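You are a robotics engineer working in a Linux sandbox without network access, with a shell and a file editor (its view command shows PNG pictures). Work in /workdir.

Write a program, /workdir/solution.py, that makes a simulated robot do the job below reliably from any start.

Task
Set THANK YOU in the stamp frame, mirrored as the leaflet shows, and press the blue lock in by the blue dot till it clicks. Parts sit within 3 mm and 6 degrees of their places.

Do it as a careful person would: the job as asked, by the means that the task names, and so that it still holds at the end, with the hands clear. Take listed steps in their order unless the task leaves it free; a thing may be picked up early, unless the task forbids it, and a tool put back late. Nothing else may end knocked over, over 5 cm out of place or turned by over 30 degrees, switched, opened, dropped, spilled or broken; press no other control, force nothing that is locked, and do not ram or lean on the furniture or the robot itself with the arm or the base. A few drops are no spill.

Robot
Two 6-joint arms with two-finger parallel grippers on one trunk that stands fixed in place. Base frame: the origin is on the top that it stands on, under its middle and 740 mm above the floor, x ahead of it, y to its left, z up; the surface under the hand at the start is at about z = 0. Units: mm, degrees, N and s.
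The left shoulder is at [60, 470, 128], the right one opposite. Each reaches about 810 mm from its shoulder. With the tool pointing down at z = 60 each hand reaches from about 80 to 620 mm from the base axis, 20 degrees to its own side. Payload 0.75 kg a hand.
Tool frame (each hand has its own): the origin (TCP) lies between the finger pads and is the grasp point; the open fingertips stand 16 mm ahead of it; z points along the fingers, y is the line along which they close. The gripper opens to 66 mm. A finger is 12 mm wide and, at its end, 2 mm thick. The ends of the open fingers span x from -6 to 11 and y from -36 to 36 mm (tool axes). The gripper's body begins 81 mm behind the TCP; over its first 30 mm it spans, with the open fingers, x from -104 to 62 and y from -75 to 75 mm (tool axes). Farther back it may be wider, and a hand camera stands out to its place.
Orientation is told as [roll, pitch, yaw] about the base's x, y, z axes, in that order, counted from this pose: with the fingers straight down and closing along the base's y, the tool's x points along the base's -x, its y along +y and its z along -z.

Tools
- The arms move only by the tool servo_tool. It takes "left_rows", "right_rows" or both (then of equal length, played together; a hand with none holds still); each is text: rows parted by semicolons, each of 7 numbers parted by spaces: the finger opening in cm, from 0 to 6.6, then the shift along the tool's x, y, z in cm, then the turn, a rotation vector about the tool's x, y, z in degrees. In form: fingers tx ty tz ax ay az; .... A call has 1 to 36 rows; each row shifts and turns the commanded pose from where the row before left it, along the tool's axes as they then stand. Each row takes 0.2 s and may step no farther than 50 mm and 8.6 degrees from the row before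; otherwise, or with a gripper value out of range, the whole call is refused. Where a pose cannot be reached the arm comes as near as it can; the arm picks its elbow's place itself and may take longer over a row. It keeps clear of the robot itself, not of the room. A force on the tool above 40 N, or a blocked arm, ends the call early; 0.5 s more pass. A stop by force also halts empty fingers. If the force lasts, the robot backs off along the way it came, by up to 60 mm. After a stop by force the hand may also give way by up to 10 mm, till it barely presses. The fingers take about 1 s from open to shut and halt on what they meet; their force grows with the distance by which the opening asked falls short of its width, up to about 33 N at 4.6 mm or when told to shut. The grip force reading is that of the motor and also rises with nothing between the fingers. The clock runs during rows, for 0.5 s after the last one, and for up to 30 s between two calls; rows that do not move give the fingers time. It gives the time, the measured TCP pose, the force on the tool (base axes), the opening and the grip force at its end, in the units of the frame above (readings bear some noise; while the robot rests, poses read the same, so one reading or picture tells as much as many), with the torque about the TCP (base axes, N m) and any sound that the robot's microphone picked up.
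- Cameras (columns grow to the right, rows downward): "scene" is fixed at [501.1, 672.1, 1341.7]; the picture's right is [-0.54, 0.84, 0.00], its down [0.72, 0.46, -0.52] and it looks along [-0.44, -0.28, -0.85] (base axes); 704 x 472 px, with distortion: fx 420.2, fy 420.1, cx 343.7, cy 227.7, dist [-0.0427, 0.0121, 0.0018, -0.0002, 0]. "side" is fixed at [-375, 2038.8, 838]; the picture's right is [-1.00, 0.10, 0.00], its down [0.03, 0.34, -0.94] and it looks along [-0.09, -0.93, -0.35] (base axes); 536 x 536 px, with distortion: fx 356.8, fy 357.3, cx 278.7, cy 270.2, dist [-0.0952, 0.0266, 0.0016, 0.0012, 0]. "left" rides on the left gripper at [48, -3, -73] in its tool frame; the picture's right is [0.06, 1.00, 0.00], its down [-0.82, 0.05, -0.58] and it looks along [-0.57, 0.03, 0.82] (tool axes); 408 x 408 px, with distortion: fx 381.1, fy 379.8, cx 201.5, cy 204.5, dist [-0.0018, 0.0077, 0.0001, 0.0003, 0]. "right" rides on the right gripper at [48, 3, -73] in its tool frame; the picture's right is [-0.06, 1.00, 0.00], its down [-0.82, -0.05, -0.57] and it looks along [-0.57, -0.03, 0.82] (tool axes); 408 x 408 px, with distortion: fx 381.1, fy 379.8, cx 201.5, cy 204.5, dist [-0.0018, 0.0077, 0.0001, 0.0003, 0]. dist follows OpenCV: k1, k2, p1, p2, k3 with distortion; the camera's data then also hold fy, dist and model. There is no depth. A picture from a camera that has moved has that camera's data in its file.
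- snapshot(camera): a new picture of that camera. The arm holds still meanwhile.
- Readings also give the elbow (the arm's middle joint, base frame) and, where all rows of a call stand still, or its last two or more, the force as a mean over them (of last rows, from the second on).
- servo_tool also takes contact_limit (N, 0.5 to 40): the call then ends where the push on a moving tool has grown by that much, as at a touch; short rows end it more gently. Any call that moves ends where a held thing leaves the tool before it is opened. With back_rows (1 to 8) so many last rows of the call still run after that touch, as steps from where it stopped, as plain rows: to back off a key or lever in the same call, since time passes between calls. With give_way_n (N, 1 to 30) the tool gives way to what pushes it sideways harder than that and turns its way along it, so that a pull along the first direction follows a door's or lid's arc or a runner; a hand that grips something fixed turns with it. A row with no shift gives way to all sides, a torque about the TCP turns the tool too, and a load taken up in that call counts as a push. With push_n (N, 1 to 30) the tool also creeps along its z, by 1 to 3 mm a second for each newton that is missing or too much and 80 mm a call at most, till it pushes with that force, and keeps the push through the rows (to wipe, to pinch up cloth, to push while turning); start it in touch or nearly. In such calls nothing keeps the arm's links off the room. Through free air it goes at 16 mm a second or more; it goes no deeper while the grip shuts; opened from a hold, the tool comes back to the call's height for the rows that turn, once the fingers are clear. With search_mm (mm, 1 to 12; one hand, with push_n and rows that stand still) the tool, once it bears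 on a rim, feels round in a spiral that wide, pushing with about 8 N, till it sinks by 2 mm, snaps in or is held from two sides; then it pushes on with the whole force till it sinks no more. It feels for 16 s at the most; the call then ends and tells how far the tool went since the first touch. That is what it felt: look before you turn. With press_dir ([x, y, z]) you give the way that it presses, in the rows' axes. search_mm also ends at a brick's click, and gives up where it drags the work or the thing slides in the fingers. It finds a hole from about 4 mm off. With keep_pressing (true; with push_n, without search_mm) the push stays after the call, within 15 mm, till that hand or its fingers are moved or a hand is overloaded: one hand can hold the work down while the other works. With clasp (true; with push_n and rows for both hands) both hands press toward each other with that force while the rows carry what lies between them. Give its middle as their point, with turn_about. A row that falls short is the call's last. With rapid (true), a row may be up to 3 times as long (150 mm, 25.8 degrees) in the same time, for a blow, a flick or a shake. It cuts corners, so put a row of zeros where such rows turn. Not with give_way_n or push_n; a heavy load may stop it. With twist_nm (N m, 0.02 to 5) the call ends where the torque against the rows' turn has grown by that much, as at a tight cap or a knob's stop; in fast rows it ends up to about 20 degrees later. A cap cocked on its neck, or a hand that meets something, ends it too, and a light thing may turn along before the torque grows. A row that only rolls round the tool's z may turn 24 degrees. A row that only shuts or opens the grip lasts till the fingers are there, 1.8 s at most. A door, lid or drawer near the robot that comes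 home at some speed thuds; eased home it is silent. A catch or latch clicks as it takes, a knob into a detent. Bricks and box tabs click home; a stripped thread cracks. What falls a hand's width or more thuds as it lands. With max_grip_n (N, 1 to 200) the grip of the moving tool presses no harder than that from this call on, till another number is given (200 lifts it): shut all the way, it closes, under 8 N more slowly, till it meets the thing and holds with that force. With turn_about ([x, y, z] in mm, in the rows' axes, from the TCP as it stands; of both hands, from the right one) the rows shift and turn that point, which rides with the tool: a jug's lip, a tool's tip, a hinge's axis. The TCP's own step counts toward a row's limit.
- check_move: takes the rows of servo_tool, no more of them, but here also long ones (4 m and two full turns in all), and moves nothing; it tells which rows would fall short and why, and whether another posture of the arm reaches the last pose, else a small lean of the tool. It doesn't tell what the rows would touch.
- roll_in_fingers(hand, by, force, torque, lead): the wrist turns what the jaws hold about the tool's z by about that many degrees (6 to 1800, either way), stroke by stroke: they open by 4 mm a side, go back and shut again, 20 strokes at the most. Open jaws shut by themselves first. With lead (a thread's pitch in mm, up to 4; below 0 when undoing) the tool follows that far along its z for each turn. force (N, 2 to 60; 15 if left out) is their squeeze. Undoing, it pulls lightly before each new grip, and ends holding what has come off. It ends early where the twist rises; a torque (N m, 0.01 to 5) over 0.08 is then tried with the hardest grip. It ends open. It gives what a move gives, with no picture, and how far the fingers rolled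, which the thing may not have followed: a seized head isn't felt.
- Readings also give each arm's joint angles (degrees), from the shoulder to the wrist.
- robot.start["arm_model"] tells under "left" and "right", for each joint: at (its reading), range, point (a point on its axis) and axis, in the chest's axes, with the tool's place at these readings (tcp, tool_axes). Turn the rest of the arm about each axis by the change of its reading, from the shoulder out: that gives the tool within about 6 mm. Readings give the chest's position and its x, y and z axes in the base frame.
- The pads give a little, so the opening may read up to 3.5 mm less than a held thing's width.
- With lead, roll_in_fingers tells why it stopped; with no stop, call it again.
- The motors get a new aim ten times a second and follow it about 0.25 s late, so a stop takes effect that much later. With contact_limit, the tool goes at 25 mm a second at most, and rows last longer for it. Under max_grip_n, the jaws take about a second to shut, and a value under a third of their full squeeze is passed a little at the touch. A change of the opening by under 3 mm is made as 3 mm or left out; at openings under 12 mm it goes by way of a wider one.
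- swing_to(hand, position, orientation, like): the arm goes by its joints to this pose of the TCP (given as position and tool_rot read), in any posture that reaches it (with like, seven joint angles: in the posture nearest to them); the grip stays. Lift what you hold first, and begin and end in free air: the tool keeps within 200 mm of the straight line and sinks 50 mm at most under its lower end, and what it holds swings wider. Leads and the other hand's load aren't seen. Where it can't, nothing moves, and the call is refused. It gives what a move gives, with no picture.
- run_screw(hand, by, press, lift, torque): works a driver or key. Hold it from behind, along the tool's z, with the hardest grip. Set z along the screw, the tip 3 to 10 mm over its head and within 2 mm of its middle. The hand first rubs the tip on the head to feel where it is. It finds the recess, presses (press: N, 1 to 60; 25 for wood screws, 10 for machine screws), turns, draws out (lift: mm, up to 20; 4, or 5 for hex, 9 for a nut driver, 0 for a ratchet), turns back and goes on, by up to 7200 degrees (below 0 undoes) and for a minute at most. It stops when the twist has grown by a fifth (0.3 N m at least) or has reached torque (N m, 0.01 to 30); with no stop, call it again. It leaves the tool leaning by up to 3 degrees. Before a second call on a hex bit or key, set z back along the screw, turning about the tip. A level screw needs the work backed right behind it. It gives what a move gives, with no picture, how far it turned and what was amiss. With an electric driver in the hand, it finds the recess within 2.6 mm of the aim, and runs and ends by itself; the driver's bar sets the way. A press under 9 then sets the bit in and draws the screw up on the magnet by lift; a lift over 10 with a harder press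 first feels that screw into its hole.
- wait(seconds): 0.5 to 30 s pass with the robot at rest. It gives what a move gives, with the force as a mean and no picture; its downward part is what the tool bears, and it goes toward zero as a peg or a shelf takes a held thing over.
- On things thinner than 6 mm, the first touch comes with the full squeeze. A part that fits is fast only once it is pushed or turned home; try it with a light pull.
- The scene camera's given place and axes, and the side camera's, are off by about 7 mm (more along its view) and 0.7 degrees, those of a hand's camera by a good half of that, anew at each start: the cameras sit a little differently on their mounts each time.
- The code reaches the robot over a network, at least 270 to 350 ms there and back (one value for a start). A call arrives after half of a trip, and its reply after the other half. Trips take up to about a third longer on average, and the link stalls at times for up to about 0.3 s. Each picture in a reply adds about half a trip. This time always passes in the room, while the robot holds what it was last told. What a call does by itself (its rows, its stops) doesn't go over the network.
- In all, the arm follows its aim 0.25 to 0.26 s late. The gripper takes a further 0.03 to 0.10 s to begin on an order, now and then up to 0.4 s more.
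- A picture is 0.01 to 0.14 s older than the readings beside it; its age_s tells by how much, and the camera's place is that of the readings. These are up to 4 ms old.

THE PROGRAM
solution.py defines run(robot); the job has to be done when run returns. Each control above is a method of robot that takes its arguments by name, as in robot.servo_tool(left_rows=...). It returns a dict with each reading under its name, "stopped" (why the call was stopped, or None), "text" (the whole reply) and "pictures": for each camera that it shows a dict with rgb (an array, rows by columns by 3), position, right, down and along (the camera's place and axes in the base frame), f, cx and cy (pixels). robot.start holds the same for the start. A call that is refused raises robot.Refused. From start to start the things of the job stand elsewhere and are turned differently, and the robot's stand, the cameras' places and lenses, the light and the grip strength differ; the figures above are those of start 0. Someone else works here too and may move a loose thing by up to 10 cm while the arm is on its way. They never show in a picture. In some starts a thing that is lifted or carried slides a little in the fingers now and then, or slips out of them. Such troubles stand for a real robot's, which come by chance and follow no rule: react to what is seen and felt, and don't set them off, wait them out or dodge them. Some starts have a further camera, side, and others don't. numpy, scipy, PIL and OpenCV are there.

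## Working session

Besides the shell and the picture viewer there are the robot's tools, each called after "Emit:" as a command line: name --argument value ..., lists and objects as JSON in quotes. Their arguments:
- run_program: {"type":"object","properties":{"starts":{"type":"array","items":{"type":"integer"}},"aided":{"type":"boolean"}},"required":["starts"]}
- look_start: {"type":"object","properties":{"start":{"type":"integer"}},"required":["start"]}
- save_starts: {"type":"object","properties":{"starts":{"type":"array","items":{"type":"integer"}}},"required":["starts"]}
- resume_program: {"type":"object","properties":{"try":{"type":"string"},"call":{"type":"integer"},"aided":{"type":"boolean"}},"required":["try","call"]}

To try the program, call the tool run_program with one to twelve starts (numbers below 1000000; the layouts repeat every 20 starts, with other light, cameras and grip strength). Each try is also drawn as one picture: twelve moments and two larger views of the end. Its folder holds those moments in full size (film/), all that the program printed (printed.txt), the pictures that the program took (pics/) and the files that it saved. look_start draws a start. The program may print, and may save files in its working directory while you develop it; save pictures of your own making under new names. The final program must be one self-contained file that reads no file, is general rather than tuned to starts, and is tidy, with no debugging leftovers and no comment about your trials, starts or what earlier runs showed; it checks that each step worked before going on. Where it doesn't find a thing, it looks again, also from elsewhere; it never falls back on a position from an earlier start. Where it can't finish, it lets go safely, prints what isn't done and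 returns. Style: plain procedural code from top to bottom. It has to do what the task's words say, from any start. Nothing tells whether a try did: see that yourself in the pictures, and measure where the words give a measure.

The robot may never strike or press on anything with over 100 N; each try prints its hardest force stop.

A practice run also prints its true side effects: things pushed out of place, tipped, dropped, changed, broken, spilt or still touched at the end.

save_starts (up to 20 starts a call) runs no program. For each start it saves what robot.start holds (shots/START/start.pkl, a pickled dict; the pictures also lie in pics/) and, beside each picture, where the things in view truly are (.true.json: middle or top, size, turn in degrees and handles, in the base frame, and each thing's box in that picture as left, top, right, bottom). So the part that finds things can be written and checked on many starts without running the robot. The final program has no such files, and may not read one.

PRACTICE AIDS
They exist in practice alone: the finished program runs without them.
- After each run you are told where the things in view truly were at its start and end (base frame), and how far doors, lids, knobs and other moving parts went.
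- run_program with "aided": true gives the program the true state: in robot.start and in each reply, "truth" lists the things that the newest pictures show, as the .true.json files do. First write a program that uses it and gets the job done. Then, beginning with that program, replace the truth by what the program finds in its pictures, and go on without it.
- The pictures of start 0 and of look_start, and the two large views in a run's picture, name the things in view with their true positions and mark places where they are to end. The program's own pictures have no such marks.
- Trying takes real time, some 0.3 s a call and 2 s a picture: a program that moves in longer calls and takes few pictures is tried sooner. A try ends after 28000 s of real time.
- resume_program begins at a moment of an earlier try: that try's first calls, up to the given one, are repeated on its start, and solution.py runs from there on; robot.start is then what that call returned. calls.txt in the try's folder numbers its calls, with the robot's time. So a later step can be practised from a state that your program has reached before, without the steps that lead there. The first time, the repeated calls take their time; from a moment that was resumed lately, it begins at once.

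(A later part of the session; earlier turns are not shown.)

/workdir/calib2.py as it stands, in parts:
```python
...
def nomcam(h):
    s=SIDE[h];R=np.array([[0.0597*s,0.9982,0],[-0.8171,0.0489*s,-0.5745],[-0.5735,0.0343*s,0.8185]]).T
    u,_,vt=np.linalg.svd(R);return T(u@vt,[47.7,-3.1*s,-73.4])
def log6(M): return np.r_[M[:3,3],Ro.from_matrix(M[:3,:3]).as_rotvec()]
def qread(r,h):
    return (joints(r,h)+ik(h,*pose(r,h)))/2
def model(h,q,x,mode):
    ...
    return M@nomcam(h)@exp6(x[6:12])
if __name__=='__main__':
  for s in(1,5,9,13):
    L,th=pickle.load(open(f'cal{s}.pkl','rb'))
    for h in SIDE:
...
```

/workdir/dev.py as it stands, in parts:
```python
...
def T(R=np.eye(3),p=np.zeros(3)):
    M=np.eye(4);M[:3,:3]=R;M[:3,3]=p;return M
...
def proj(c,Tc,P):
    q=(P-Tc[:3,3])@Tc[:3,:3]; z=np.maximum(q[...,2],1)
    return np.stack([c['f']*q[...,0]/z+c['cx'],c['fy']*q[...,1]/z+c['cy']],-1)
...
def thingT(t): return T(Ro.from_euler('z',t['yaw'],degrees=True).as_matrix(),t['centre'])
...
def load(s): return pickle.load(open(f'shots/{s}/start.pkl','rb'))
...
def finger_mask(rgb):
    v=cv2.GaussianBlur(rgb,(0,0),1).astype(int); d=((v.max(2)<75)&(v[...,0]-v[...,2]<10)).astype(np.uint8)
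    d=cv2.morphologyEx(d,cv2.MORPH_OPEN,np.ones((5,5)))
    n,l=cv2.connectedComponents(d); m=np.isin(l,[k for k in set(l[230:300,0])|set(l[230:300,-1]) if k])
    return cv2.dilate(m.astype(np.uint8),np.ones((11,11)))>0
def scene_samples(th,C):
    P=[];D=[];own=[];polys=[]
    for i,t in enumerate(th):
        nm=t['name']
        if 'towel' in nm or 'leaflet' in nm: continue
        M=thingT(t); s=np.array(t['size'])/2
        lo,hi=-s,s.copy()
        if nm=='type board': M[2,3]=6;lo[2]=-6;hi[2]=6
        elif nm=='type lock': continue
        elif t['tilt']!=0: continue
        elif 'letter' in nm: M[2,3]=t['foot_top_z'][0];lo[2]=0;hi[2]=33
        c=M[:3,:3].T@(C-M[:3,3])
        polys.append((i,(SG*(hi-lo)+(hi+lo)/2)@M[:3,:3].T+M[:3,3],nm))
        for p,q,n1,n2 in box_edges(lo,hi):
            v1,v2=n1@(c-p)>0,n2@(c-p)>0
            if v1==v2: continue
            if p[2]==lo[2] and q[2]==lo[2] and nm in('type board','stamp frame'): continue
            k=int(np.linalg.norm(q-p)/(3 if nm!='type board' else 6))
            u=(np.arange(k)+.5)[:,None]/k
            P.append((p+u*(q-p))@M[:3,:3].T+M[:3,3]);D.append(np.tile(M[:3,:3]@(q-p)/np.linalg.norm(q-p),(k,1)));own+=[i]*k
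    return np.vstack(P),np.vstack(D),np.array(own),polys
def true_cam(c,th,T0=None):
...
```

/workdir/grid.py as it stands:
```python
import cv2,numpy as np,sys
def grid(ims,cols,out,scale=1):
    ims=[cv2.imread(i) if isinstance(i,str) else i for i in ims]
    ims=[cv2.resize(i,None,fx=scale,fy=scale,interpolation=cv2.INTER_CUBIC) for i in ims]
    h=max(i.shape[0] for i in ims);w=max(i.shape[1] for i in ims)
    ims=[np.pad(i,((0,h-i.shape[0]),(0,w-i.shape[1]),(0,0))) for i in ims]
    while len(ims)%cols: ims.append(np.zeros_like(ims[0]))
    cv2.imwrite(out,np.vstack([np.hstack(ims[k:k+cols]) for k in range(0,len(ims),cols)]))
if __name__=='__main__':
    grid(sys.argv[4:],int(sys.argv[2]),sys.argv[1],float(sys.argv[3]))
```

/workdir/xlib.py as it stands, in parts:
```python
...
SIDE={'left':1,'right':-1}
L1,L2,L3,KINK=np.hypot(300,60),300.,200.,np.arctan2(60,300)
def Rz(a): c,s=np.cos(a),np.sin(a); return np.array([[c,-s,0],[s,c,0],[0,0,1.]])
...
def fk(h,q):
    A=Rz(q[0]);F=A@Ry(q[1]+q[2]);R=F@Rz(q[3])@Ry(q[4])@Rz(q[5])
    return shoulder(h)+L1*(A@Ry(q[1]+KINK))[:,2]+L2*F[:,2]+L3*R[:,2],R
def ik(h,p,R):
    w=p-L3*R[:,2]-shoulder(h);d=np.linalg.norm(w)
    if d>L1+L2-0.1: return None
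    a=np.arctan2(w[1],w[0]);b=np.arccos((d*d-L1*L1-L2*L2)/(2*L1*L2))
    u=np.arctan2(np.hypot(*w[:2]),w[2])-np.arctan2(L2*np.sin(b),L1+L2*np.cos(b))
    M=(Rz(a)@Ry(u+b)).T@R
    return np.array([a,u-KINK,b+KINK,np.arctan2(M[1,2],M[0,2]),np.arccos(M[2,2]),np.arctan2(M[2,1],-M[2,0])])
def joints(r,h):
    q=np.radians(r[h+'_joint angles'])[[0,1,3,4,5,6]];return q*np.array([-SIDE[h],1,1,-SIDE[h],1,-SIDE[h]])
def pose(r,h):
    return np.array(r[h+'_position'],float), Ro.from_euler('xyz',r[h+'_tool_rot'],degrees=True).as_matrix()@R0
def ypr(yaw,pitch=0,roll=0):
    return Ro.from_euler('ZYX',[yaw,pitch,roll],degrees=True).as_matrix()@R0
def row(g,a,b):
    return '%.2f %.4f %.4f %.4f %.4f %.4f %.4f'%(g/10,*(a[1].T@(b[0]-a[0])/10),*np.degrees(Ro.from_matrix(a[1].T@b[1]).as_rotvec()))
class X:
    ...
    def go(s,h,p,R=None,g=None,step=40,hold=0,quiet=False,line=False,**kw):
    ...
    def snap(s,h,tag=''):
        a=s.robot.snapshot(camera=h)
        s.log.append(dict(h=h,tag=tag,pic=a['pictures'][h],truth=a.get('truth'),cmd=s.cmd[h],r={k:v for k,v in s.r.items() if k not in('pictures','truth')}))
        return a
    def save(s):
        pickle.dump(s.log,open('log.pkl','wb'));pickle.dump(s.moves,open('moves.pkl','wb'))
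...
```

```bash
cd /workdir
cat > rect.py <<'E'
from dev import *
from grid import grid
def rect(c,Tc,M,xs,ys,z):
    X,Y=np.meshgrid(xs,ys);P=np.stack([X,Y,X*0+z],-1)@M[:3,:3].T+M[:3,3]
    uv=proj(c,Tc,P).astype(np.float32)
    ok=(uv>0).all(-1)&(uv<407).all(-1)&((P-Tc[:3,3])@Tc[:3,2]>10)
    fm=cv2.remap(finger_mask(c['rgb']).astype(np.uint8),uv[...,0],uv[...,1],0)>0
    return cv2.remap(c['rgb'],uv[...,0],uv[...,1],cv2.INTER_CUBIC),ok&~fm
if __name__=='__main__':
    acc={}
    for s in(1,5,9,13):
        L,th=pickle.load(open(f'cal{s}.pkl','rb'))
        for l in L:
            if l['q']<0.72: continue
            for t in th:
                if 'letter' not in t['name'] or t['tilt']: continue
                M=thingT(t);M[2,3]=t['foot_top_z'][0];v=l['Tc'][:3,3]-M[:3,3];d=np.linalg.norm(v)
                if v[2]/d<0.85 or d>280: continue
                g=np.arange(-17,17.01,0.1);im,ok=rect(l['pic'],l['Tc'],M,g,-g,34.5)
                if ok.all(): acc.setdefault(t['name'],[]).append(im)
    out=[];avg={}
    for k in sorted(acc):
        ims=acc[k];G=[cv2.GaussianBlur(i[...,0].astype(np.float32),(0,0),2) for i in ims]
        ref=np.mean(G,0);W=[np.eye(2,3,dtype=np.float32) for _ in ims]
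        mask=np.zeros(ref.shape,np.uint8);mask[35:-35,80:-80]=1
        for it in range(2):
            for i,g in enumerate(G):
                try: _,W[i]=cv2.findTransformECC(ref,g,W[i],cv2.MOTION_EUCLIDEAN,(3,40,1e-4),mask,1)
                except: pass
            m=np.mean([w[:,2]+w[:,:2]@[170,170]-170 for w in W],0)
            for w in W: w[:,2]-=m
            ref=np.mean([cv2.warpAffine(g,w,(341,341),flags=cv2.WARP_INVERSE_MAP|1,borderMode=1) for g,w in zip(G,W)],0)
        a=np.median([cv2.warpAffine(g,w,(341,341),flags=cv2.WARP_INVERSE_MAP|1,borderMode=1) for g,w in zip(ims,W)],0).astype(np.uint8)
        avg[k[7]]=a;a=a[...,::-1].copy()
        for j in range(20,341,50): a[j,::3]=(0,255,0);a[::3,j]=(0,255,0)
        cv2.putText(a,str(len(ims)),(3,15),0,.5,(0,0,255));out.append(a)
    grid(out,4,'v/a.png');pickle.dump(avg,open('letters.pkl','wb'))
E
python rect.py
```

```text
(no output)
```

View /workdir/v/a.png

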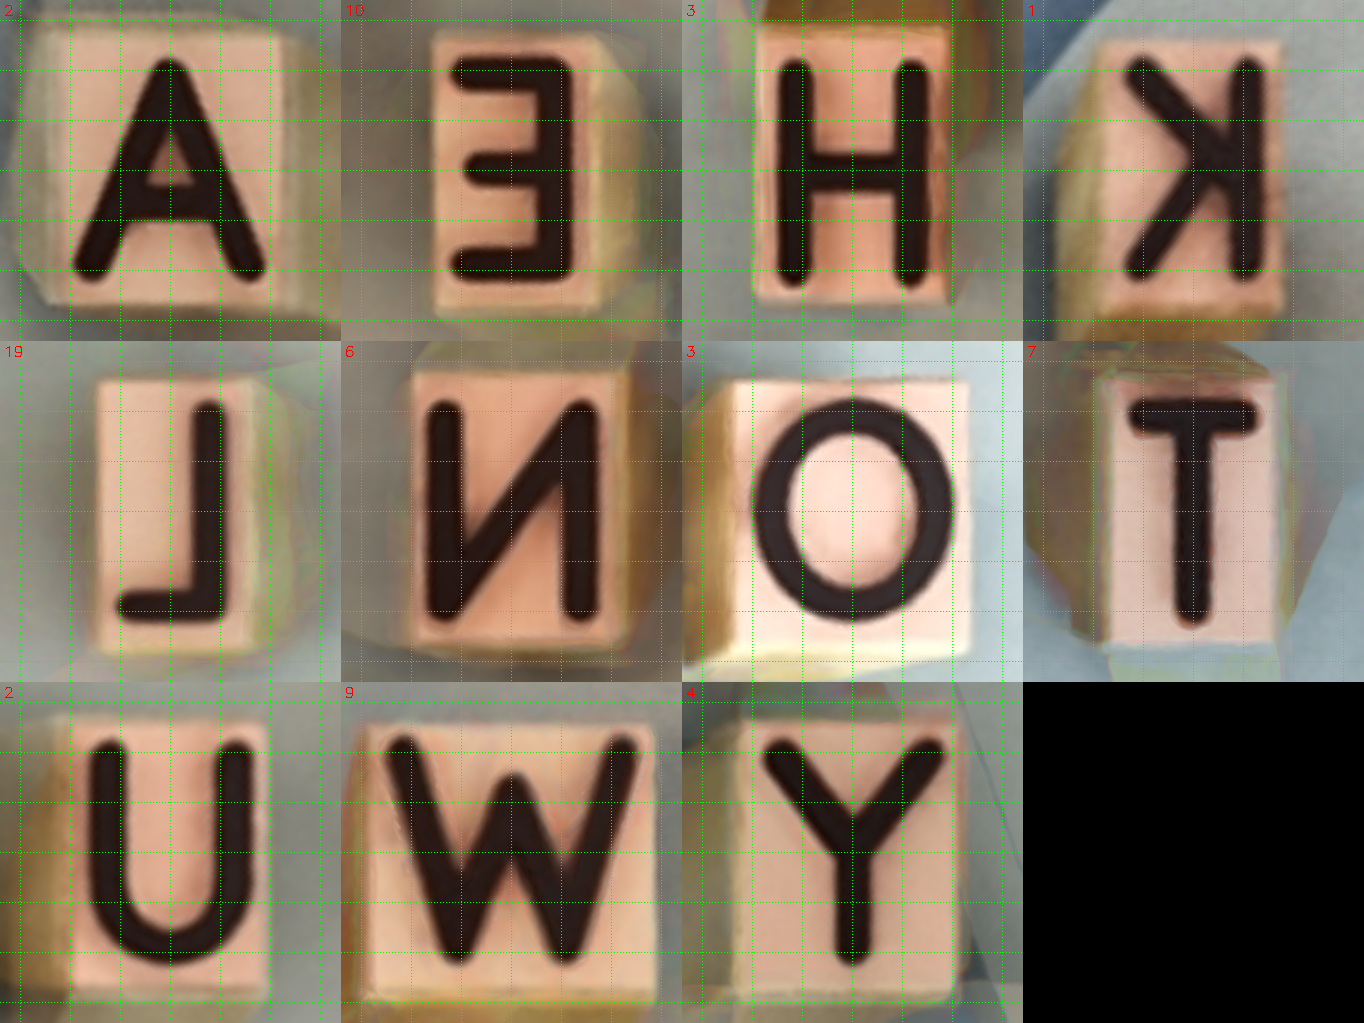

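```bash
cd /workdir
cat > e4.py <<'E'
def run(robot):
    x=X(robot)
    x.go('left',[300,200,200],ypr(-90,0),quiet=True)
    x.go('right',[300,-110,160],ypr(90,-55),quiet=True)
    x.go('left',[300,130,90],ypr(-90,0),quiet=True)
    x.snap('right')
    x.go('left',[300,130,90],ypr(0,0),quiet=True)
    x.snap('right')
    x.go('left',[300,50,130],ypr(0,0),quiet=True)
    x.snap('right')
    x.go('left',[300,50,130],ypr(-90,0),quiet=True)
    x.snap('right')
    x.go('left',[300,50,130],ypr(-90,0),g=0,hold=6,quiet=True)
    x.snap('right');x.snap('left')
    x.go('left',[300,50,130],ypr(90,0),g=28,hold=6,quiet=True)
    x.snap('right');x.snap('left')
    x.go('left',[300,50,130],ypr(90,0),g=45,hold=6,quiet=True)
    x.snap('left')
    x.go('right',[300,-250,200],ypr(90,0),quiet=True)
    for p,R in [([280,120,75],ypr(90,15)),([280,110,70],ypr(0,0)),([280,120,75],ypr(-90,30)),([280,40,75],ypr(-90,20)),([280,-30,75],ypr(-90,-10)),([290,-30,75],ypr(-40,-15)),([280,100,75],ypr(-180,0))]:
        if x.go('left',p,R,g=66,line=True,quiet=True): x.snap('left','frame')
    x.save()
E
cat xlib.py e4.py > solution.py
```

```text
(no output)
```

Emit:
run_program --starts '[13]'

```text
start 13: the program ran to its end; ended at 60 s after 33 calls; force stops 0; side effects: none; picture: runs/006_start13/film.png
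truly, at the start (base frame, mm): letter u block middle [355.0, 245.0, 29.0], turned -86.0 degrees; letter o block middle [432.0, -208.0, 29.0], turned -95.0 degrees; letter y block middle [486.0, 49.0, 29.0], turned 89.0 degrees; spacer block middle [363.0, 38.0, 26.0], turned -166.0 degrees; letter k block middle [276.0, -217.0, 29.0], turned 130.0 degrees; letter n block middle [350.0, 129.0, 29.0], turned -168.0 degrees; letter a block middle [458.0, -132.0, 29.0], turned -5.0 degrees; letter h block middle [487.0, 129.0, 29.0], turned 106.0 degrees; letter t block middle [440.0, 130.0, 29.0], turned 166.0 degrees; type lock middle [392.0, 82.0, 20.0], turned -118.0 degrees; letter l block middle [360.0, -120.0, 29.0], turned -82.0 degrees; letter e block middle [360.0, 180.0, 29.0], turned -82.0 degrees; letter w block middle [435.0, -85.0, 29.0], turned -86.0 degrees; stamp frame middle [280.0, 30.0, 25.0], turned -90.0 degrees; type board middle [355.0, 30.0, 10.0], turned -90.0 degrees; yellow tea towel middle [363.0, -392.0, 8.0], its own corners [[211.0, -347.0, 1.0], [213.0, -478.0, 1.0], [258.0, -437.0, 6.0], [424.0, -284.0, 1.0]], 35% lying open
truly, at the end (base frame, mm): letter u block middle [355.0, 245.0, 29.0], turned -86.0 degrees; letter o block middle [432.0, -208.0, 29.0], turned -95.0 degrees; letter y block middle [486.0, 49.0, 29.0], turned 89.0 degrees; spacer block middle [363.0, 38.0, 26.0], turned -166.0 degrees; letter k block middle [276.0, -217.0, 29.0], turned 130.0 degrees; letter n block middle [350.0, 129.0, 29.0], turned -168.0 degrees; letter a block middle [458.0, -132.0, 29.0], turned -5.0 degrees; letter h block middle [487.0, 129.0, 29.0], turned 106.0 degrees; letter t block middle [440.0, 130.0, 29.0], turned 166.0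 degrees; type lock middle [392.0, 82.0, 20.0], turned -118.0 degrees; stamp frame middle [280.0, 30.0, 25.0], turned -90.0 degrees; letter e block middle [360.0, 180.0, 29.0], turned -82.0 degrees; type board middle [355.0, 30.0, 10.0], turned -90.0 degrees; letter l block middle [360.0, -120.0, 29.0], turned -82.0 degrees; letter w block middle [435.0, -85.0, 29.0], turned -86.0 degrees; yellow tea towel middle [363.0, -392.0, 8.0], its own corners [[211.0, -347.0, 1.0], [213.0, -478.0, 1.0], [258.0, -437.0, 6.0], [424.0, -284.0, 1.0]], 35% lying open
```

```bash
cd /workdir; python - <<'E'
import pickle,glob
from grid import grid
L=pickle.load(open(glob.glob('runs/006*')[0]+'/log.pkl','rb'))
grid([l['pic']['rgb'][:,:,::-1] for l in L if l['h']=='right'],3,'v/a.png',1.3)
E
```

```text
(no output)
```

View /workdir/v/a.png

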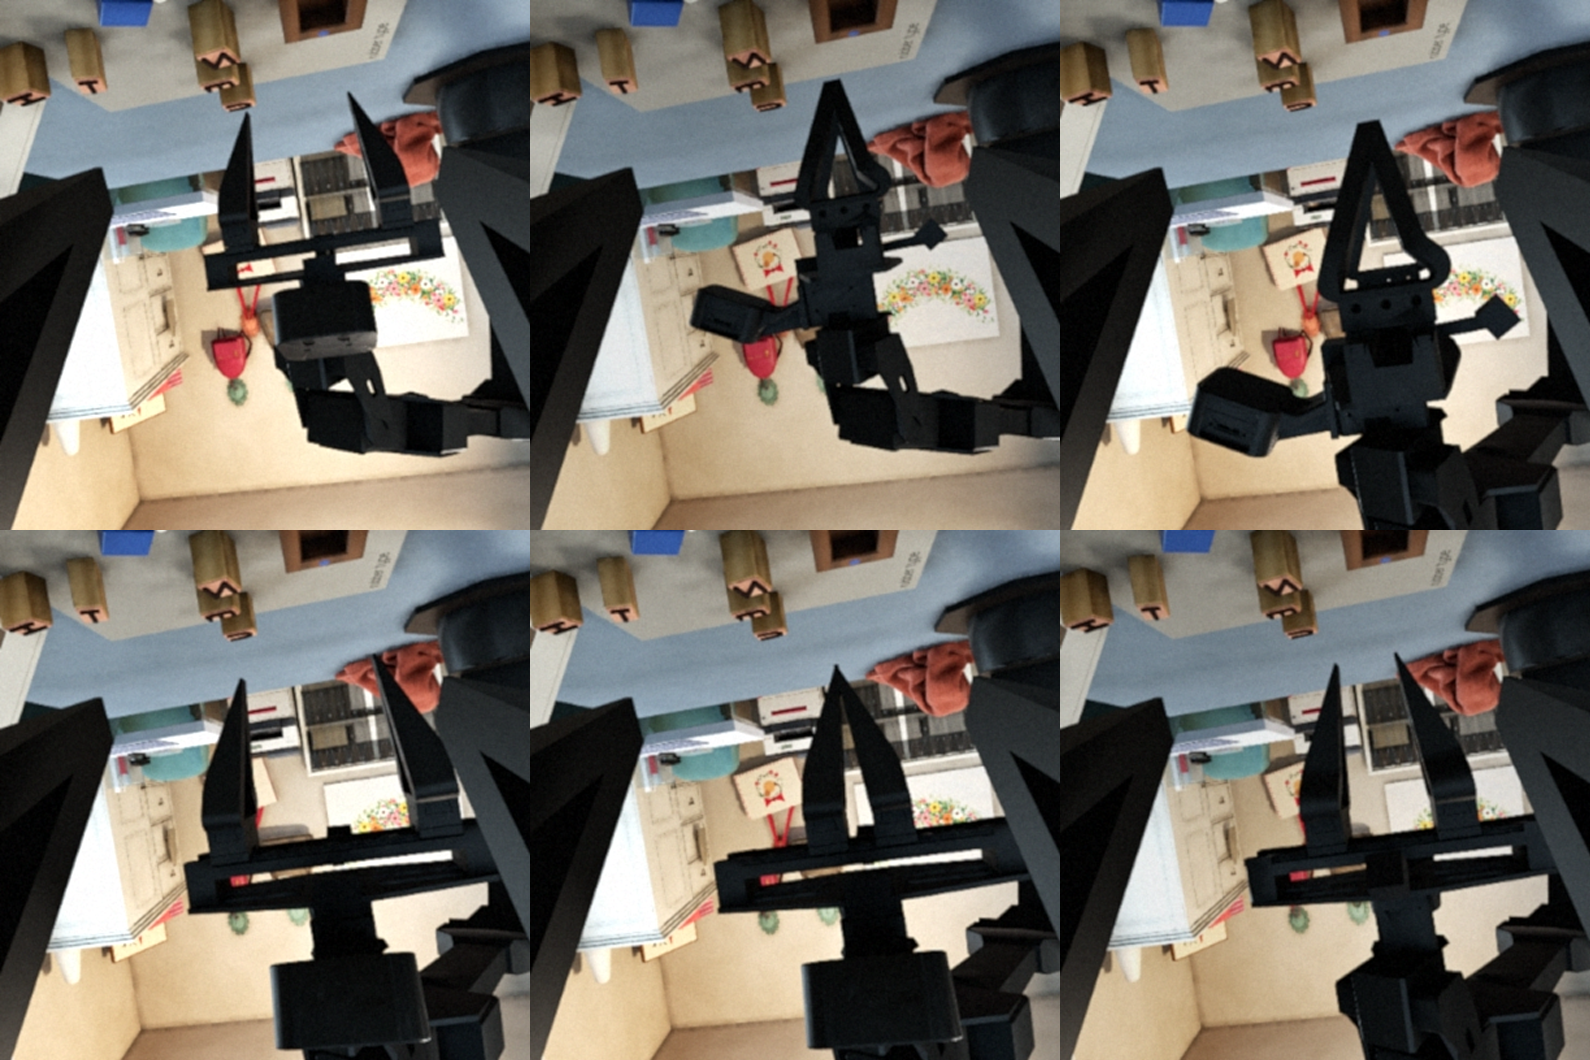

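```bash
cd /workdir; cat >> calib2.py <<'E'
def fitcal(s,h,mode=1):
    L,th=pickle.load(open(f'cal{s}.pkl','rb'))
    G=[l for l in L if l['h']==h and l['q']>0.72]
    def res(x):
        o=[]
        for l in G:
            e=log6(np.linalg.inv(l['Tc'])@model(h,qread(l['r'],h),x,mode))
            C=np.linalg.inv(l['H']+np.eye(6)*1e-6)*20+np.diag([.7]*3+[.003]*3)**2
            o+=list(np.linalg.cholesky(np.linalg.inv(C)).T@e)
        return np.r_[o,x[:6]/0.1,x[6:9]/5,x[9:12]/.006,x[12:16]/.02,x[16:19]/10,x[19:]/.03]
    return least_squares(res,np.zeros(22),loss='soft_l1',f_scale=2,x_scale='jac').x
E
python - <<'E'
from calib2 import *
from rect import rect
from grid import grid
X={h:fitcal(13,h) for h in SIDE};pickle.dump(X,open('x13.pkl','wb'))
L=[l for l in pickle.load(open('runs/006_start13/log.pkl','rb')) if l['h']=='right']
out=[]
for i,ax,off in((2,1,-33),(2,1,-5),(3,0,0),(4,0,0)):
    l=L[i];Tc=model('right',qread(l['r'],'right'),X['right'],1);x=X['left'].copy();x[6:12]=0
    M=model('left',qread(l['r'],'left'),x,1)@np.linalg.inv(nomcam('left'))
    P=np.array([[1,0,0,0],[0,0,1,0],[0,1,0,0],[0,0,0,1.]]) if ax==1 else np.array([[0,0,1,0],[1,0,0,0],[0,1,0,0],[0,0,0,1.]])
    im,_=rect(l['pic'],Tc,M@P,np.arange(-110,90,.5) if ax==1 else np.arange(-100,100,.5),np.arange(-180,30,.5),off)
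    im=(255*(im[...,::-1]/255)**.5).astype(np.uint8).copy()
    for j in range(0,420,40): im[j,::3]=(0,255,0)
    for j in range(20 if ax==1 else 0,400,40): im[::3,j]=(0,255,0)
    im[360]=(0,0,255);im[:,220 if ax==1 else 200]=(0,0,255)
    out.append(im)
grid(out,2,'v/a.png',1.5)
E
```

```text
(no output)
```

View /workdir/v/a.png

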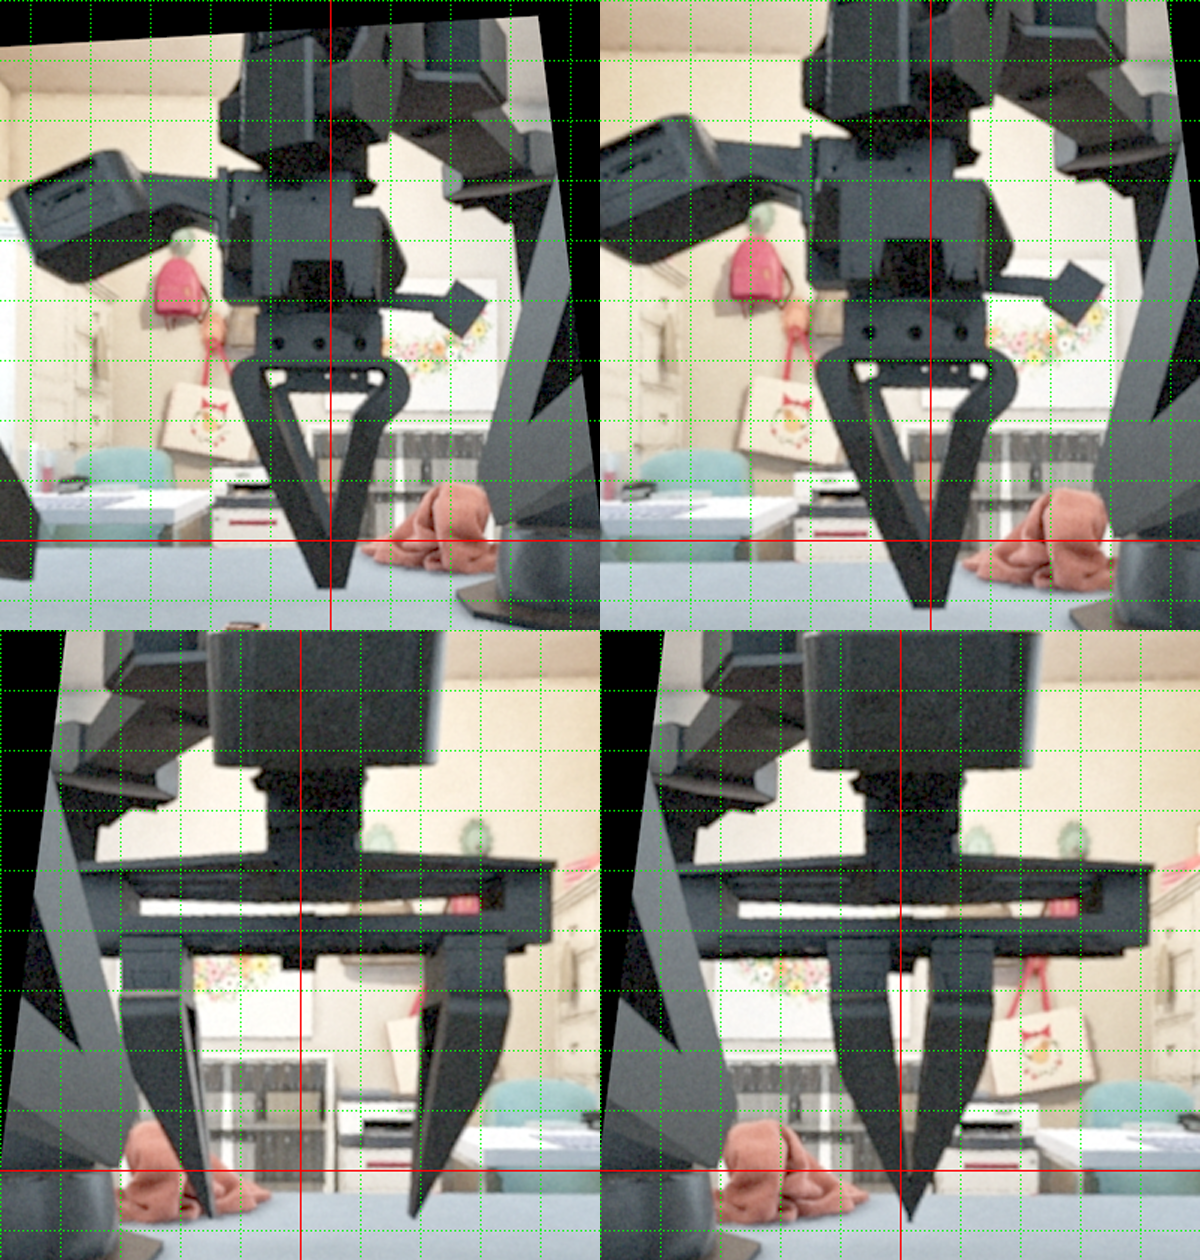

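```bash
cd /workdir
python - <<'E'
from calib2 import *
from rect import rect
from grid import grid
X=pickle.load(open('x13.pkl','rb'));_,th=pickle.load(open('cal13.pkl','rb'))
L=[l for l in pickle.load(open('runs/006_start13/log.pkl','rb')) if l['tag']=='frame']
fr=[t for t in th if 'frame' in t['name']][0];M=thingT(fr);M[2,3]=38
out=[]
for l in L:
    T0=model('left',qread(l['r'],'left'),X['left'],1);Tc,H,q=true_cam(l['pic'],th,T0)
    print(q,log6(np.linalg.inv(T0)@Tc).round(3))
    im,_=rect(l['pic'],Tc,M,np.arange(-120,120,1/6),np.arange(30,-30,-1/6),0)
    im=(255*(im[...,::-1]/255)**.7).astype(np.uint8).copy()
    for v in(-26,-14,14,26): im[180+6*v,::6]=(0,255,0)
    for v in(-115,-100,100,115): im[::6,720+6*v]=(0,255,0)
    out.append(im)
grid([out[i] for i in(0,3,4,6)],1,'v/a.png',1)
E
```

```text
0.908573927134189 [-0.613  3.153  0.919  0.008  0.004  0.003]
0.7551274701852206 [ 0.396  0.451 -1.149  0.005 -0.001  0.002]
0.873258307477049 [ 1.426 -0.91  -0.441 -0.007 -0.009  0.003]
0.935369099307321 [ 0.517 -2.584 -1.047 -0.004  0.002  0.001]
0.3912370539077511 [-10.978  33.637 -15.779   0.173   0.027  -0.043]
0.7439927590416021 [ 0.868  0.012 -2.814  0.004  0.     0.001]
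0.1840523681983704 [ 0.38  -3.572 -2.085 -0.064  0.121  0.147]
```

View /workdir/v/a.png

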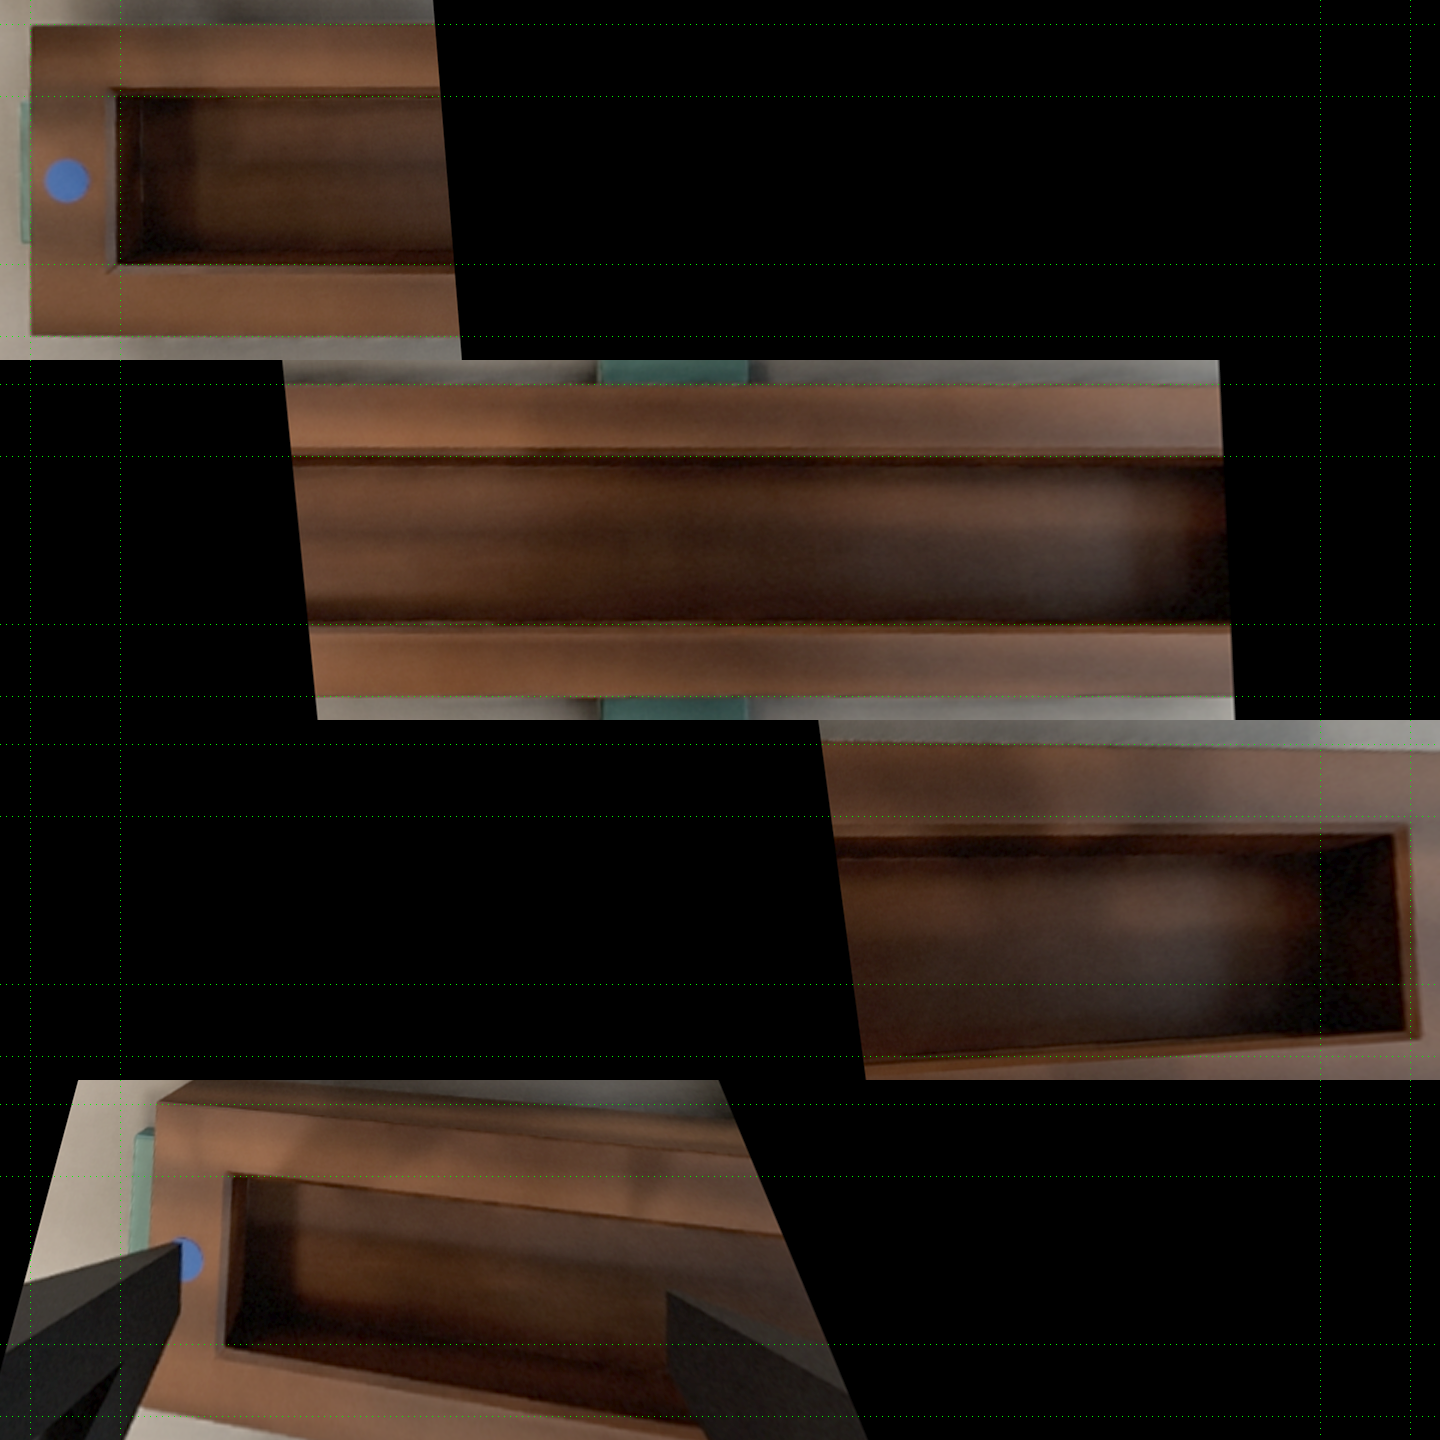

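```bash
cd /workdir
python - <<'E'
import pickle,numpy as np
X=pickle.load(open('/workdir/x13.pkl','rb'))
open('/workdir/x13.py','w').write('CAL='+repr({h:X[h].round(5).tolist() for h in X})+'\n')
E
cat > mlib.py <<'E'
def T(R=np.eye(3),p=np.zeros(3)):
    M=np.eye(4);M[:3,:3]=R;M[:3,3]=p;return M
def offs(h,q):
    x=np.array(CAL[h]);p,R=fk(h,q);dq=x[:6].copy()
    A=Rz(q[0]);e=L1*np.sin(q[1]+KINK);f=L2*np.sin(q[1]+q[2]);t=L3*(A.T@R)[0,2]
    dq[1]+=x[12]*(e*1.+f*.6+t*.25)/500; dq[2]+=x[13]*(f*.6+t*.25)/200; dq[4]+=x[14]*t/200;dq[3]+=x[15]*(A.T@R)[1,2]
    return dq
def qread(r,h):
    a=joints(r,h);b=ik(h,*pose(r,h))
    return b
def true_pose(r,h):
    q=qread(r,h);return fk(h,q+offs(h,q))
UP=np.radians([.22,.65,.85,.35,.35,.35]);DN=np.radians([-.22,-1.75,-.6,-.35,-.45,-.35])
class Y(X):
    def mv(s,h,p,R,g=None,step=30,hold=0,tag='',minrows=1,**kw):
        p=np.array(p,float)
        if g is None: g=s.g[h]
        qa=qread(s.r,h);qc=ik(h,*s.cmd[h]);qb=ik(h,p,R);qb=qb-offs(h,qb);d=qb-qa
        w=np.clip(abs(d)/np.radians(.15),0,1)
        c=(1-w)*(qc-qa)+w*np.where(d>0,UP,DN)
        for n in range(minrows,80):
            P=[s.cmd[h]]+[fk(h,qa+c+d*k/n) for k in range(1,n+1)]
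            if all(np.linalg.norm(a[0]-b[0])<=(step if i else 45) and Ro.from_matrix(a[1].T@b[1]).magnitude()<0.145 for i,(a,b) in enumerate(zip(P,P[1:]))) and np.linalg.norm(P[-1][0]-fk(h,qa+c)[0])<=n*step: break
        rows=[row(g,a,b) for a,b in zip(P,P[1:])]+['%.2f 0 0 0 0 0 0'%(g/10)]*hold
        for k in range(0,len(rows),36):
            r=s.r=s.robot.servo_tool(**{h+'_rows':';'.join(rows[k:k+36])},**kw)
        s.cmd[h]=P[-1];s.g[h]=g
        if r['stopped']: s.cmd[h]=pose(r,h)
        s.show(h,p,R,tag+' n%d'%len(rows),d,qb)
        return r
    def show(s,h,p,R,tag,d=None,qb=None):
        r=s.r;pm,Rm=true_pose(r,h)
        print(tag,'at',pm.round(1),'err',(pm-p).round(1),np.degrees(Ro.from_matrix(Rm@R.T).as_rotvec()).round(1),'F',r[h+'_contact_force'],'w',r[h+'_gripper_width'],r[h+'_gripper_force'],*(['dq',np.degrees(d).round(1),'eq',np.degrees(qread(r,h)-qb).round(2)] if d is not None and VERB else []))
        extra=[l for l in r['text'].split('\n') if not l.startswith(('left_','right_','chest','time_s',h+' joints allow'))]
        if extra: print('   TEXT',extra)
    def grip(s,h,g,**kw):
        s.r=s.robot.servo_tool(**{h+'_rows':'%.2f 0 0 0 0 0 0'%(g/10)},**kw);s.g[h]=g
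        s.show(h,*true_pose(s.r,h),'grip')
VERB=True
np.set_printoptions(linewidth=250,suppress=True)
E
cat > e5.py <<'E'
def run(robot):
    x=Y(robot);h='left'
    x.go('right',[300,-330,230],ypr(0),quiet=True)
    R=ypr(166)
    x.mv(h,[440,130,110],R,g=44,tag='above');x.r=robot.wait(seconds=1);x.show(h,np.array([440,130,110]),R,'wait')
    x.mv(h,[440,130,75],R,step=10);x.r=robot.wait(seconds=1);x.show(h,np.array([440,130,75]),R,'wait')
    x.mv(h,[440,130,72],R,step=5,minrows=2);x.snap(h)
    x.mv(h,[440,130,51],R,step=5);x.mv(h,[440,130,51],R,step=5,minrows=2);x.snap(h)
    x.grip(h,0);x.snap(h)
    x.mv(h,[440,130,110],R,step=15);x.snap(h)
    R=ypr(-90)
    x.mv(h,[280,-40,100],R,tag='over');x.mv(h,[280,-40,85],R,step=4);x.mv(h,[280,-40,82],R,step=2);x.mv(h,[280,-40,80],R,step=2);x.snap(h)
    for z in(77,74,70,65,60,57,54): x.mv(h,[280,-40,z],R,step=2,tag='down')
    x.snap(h)
    for y in(-50,-58,-62,-65): x.mv(h,[280,y,57],R,step=3,tag='slide')
    x.snap(h)
    x.grip(h,40);x.snap(h);x.mv(h,[280,-60,100],R,step=10);x.snap(h)
    x.save()
E
cat xlib.py x13.py mlib.py e5.py > solution.py
cat > show.py <<'E'
import pickle,glob,sys
from grid import grid
L=pickle.load(open(sorted(glob.glob('runs/'+sys.argv[1]+'*'))[-1]+'/log.pkl','rb'))
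grid([l['pic']['rgb'][:,:,::-1] for l in L],4,'v/a.png',float(sys.argv[2]))
E
```

```text
(no output)
```

Emit:
run_program --starts '[13]' --aided true

```text
start 13: the program ran to its end; ended at 53 s after 36 calls; force stops 0; side effects: none; picture: runs/007_start13/film.png
truly, at the start (base frame, mm): letter u block middle [355.0, 245.0, 29.0], turned -86.0 degrees; letter o block middle [432.0, -208.0, 29.0], turned -95.0 degrees; letter y block middle [486.0, 49.0, 29.0], turned 89.0 degrees; spacer block middle [363.0, 38.0, 26.0], turned -166.0 degrees; letter k block middle [276.0, -217.0, 29.0], turned 130.0 degrees; letter n block middle [350.0, 129.0, 29.0], turned -168.0 degrees; letter a block middle [458.0, -132.0, 29.0], turned -5.0 degrees; letter h block middle [487.0, 129.0, 29.0], turned 106.0 degrees; letter t block middle [440.0, 130.0, 29.0], turned 166.0 degrees; type lock middle [392.0, 82.0, 20.0], turned -118.0 degrees; letter l block middle [360.0, -120.0, 29.0], turned -82.0 degrees; letter e block middle [360.0, 180.0, 29.0], turned -82.0 degrees; letter w block middle [435.0, -85.0, 29.0], turned -86.0 degrees; stamp frame middle [280.0, 30.0, 25.0], turned -90.0 degrees; type board middle [355.0, 30.0, 10.0], turned -90.0 degrees; yellow tea towel middle [363.0, -392.0, 8.0], its own corners [[211.0, -347.0, 1.0], [213.0, -478.0, 1.0], [258.0, -437.0, 6.0], [424.0, -284.0, 1.0]], 35% lying open
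truly, at the end (base frame, mm): letter u block middle [355.0, 245.0, 29.0], turned -86.0 degrees; letter o block middle [432.0, -208.0, 29.0], turned -95.0 degrees; letter y block middle [486.0, 49.0, 29.0], turned 89.0 degrees; letter k block middle [276.0, -217.0, 29.0], turned 130.0 degrees; letter n block middle [350.0, 129.0, 29.0], turned -168.0 degrees; letter a block middle [458.0, -132.0, 29.0], turned -5.0 degrees; letter h block middle [487.0, 129.0, 29.0], turned 106.0 degrees; letter t block middle [281.0, -64.0, 41.0], turned -90.0 degrees; stamp frame middle [280.0, 28.0, 25.0], turned -90.0 degrees; letter l block middle [360.0, -120.0, 29.0], turned -82.0 degrees; type board middle [355.0, 30.0, 10.0], turned -90.0 degrees; letter w block middle [435.0, -85.0, 29.0], turned -86.0 degrees; yellow tea towel middle [363.0, -392.0, 8.0], its own corners [[211.0, -347.0, 1.0], [213.0, -478.0, 1.0], [258.0, -437.0, 6.0], [424.0, -284.0, 1.0]], 35% lying open; leaflet middle [625.0, 30.0, 133.0], turned -90.0 degrees
0.3  0.2 -0. ] F [9.0, -21.0, -1.4] w 27.1 24.9 dq [ 0.1 -0.3  0.7 -0.2 -0.6  0.6] eq [ 0.02  0.18  0.54 -0.08 -0.3   0.06]
 n2 at [281.6 -41.6  83. ] err [ 1.6 -1.6  3. ] [-0.4 -0.3 -0. ] F [-2.4, 3.1, -8.6] w 27.1 24.8 dq [-0.  -0.1 -0.2  0.1 -0.1 -0.1] eq [ 0.03  0.09 -0.74  0.16  0.18  0.05]
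down n4 at [279.7 -39.3  74.8] err [-0.3  0.7 -2.2] [0.1 0.1 0.3] F [8.2, -18.9, -1.4] w 27.1 25.1 dq [-0.  -0.   1.2 -0.2 -0.7 -0. ] eq [ 0.03  0.    0.42 -0.07 -0.23 -0.31]
down n1 at [280.4 -38.8  74.8] err [0.4 1.2 0.8] [ 0.2 -0.2  0.1] F [-4.3, 11.6, -3.5] w 27.1 24.8 dq [-0.   0.1  0.   0.1 -0.3  0.3] eq [ 0.01 -0.15  0.12  0.24  0.19 -0.07]
down n3 at [278.6 -38.7  64.8] err [-1.4  1.3 -5.2] [ 0.8  0.3 -0.2] F [-5.7, 11.0, 1.6] w 27.1 24.6 dq [-0.   0.2  0.5 -0.2 -0.9  0.1] eq [-0.07  0.48  0.09 -0.    0.25  0.09]
down n1 at [279.  -39.6  63.8] err [-1.   0.4 -1.2] [0.4 0.1 0.1] F [10.8, -24.9, 1.4] w 27.1 24.4 dq [ 0.1 -0.3  0.6  0.  -1.1 -0.1] eq [-0.1   0.29 -0.31  0.05  0.48 -0.24]
down n2 at [279.2 -40.   62.2] err [-0.8  0.   2.2] [-0.1 -0.   0.1] F [9.9, -25.1, 4.8] w 27.1 25.1 dq [ 0.1 -0.1  1.  -0.1 -1.3  0.2] eq [-0.08 -0.26  0.06  0.02  0.12 -0.21]
down n3 at [279.2 -40.1  61.9] err [-0.8 -0.1  4.9] [-0.1 -0.   0. ] F [2.4, -7.6, 14.2] w 27.1 24.6 dq [ 0.1  0.4  0.3 -0.  -0.6  0.2] eq [-0.09 -0.33 -0.34  0.02  0.59 -0.12]
down n4 at [279.2 -40.3  61.7] err [-0.8 -0.3  7.7] [-0.5 -0.1 -0.1] F [3.9, -15.1, 19.5] w 27.1 24.3 dq [ 0.1  0.4  0.7 -0.  -1.1  0.1] eq [-0.07 -0.78 -0.03 -0.06  0.33  0.02]
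slide n4 at [280.2 -50.3  61.8] err [ 0.2 -0.3  4.8] [-0.2 -0.2  0.2] F [-11.6, 27.8, 1.4] w 27.1 24.3 dq [-0.3  3.5 -5.7  0.1  2.7 -0.4] eq [-0.02 -0.27 -0.42  0.08  0.47 -0.18]
slide n4 at [279.9 -58.2  62. ] err [-0.1 -0.2  5. ] [-0.1 -0.2  0.1] F [-11.0, 28.3, 0.0] w 27.1 24.9 dq [-0.3  2.9 -4.6 -0.1  1.9 -0.1] eq [-0.06 -0.19 -0.58  0.13  0.64 -0.14]
slide n3 at [280.  -62.3  62. ] err [ 0.  -0.3  5. ] [-0.1 -0.2  0.2] F [-11.2, 30.0, 0.2] w 27.1 24.8 dq [-0.1  1.7 -2.3 -0.1  0.7 -0. ] eq [-0.06 -0.12 -0.71  0.13  0.69 -0.25]
slide n2 at [280.3 -62.7  62. ] err [0.3 2.3 5. ] [0.4 0.  0. ] F [-12.4, 33.9, 1.9] w 27.1 25.0 dq [-0.1  1.3 -1.6 -0.1  0.4  0.1] eq [ 0.06 -0.28 -0.41  0.15  1.09  0.05]
grip at [280.1 -63.9  57. ] err [0. 0. 0.] [0. 0. 0.] F [-10.3, 26.4, -1.2] w 39.9 0.2
 n5 at [280.4 -60.5 100.5] err [ 0.4 -0.5  0.5] [ 0.2  0.  -0.1] F [-2.6, 2.4, -7.2] w 39.9 0.0 dq [ 0.2 -1.4 -5.6 -0.1  6.3  0.1] eq [-0.    0.95 -1.94  0.06  1.21  0.11]
```

```bash
cd /workdir; python show.py 007 0.8
```

```text
(no output)
```

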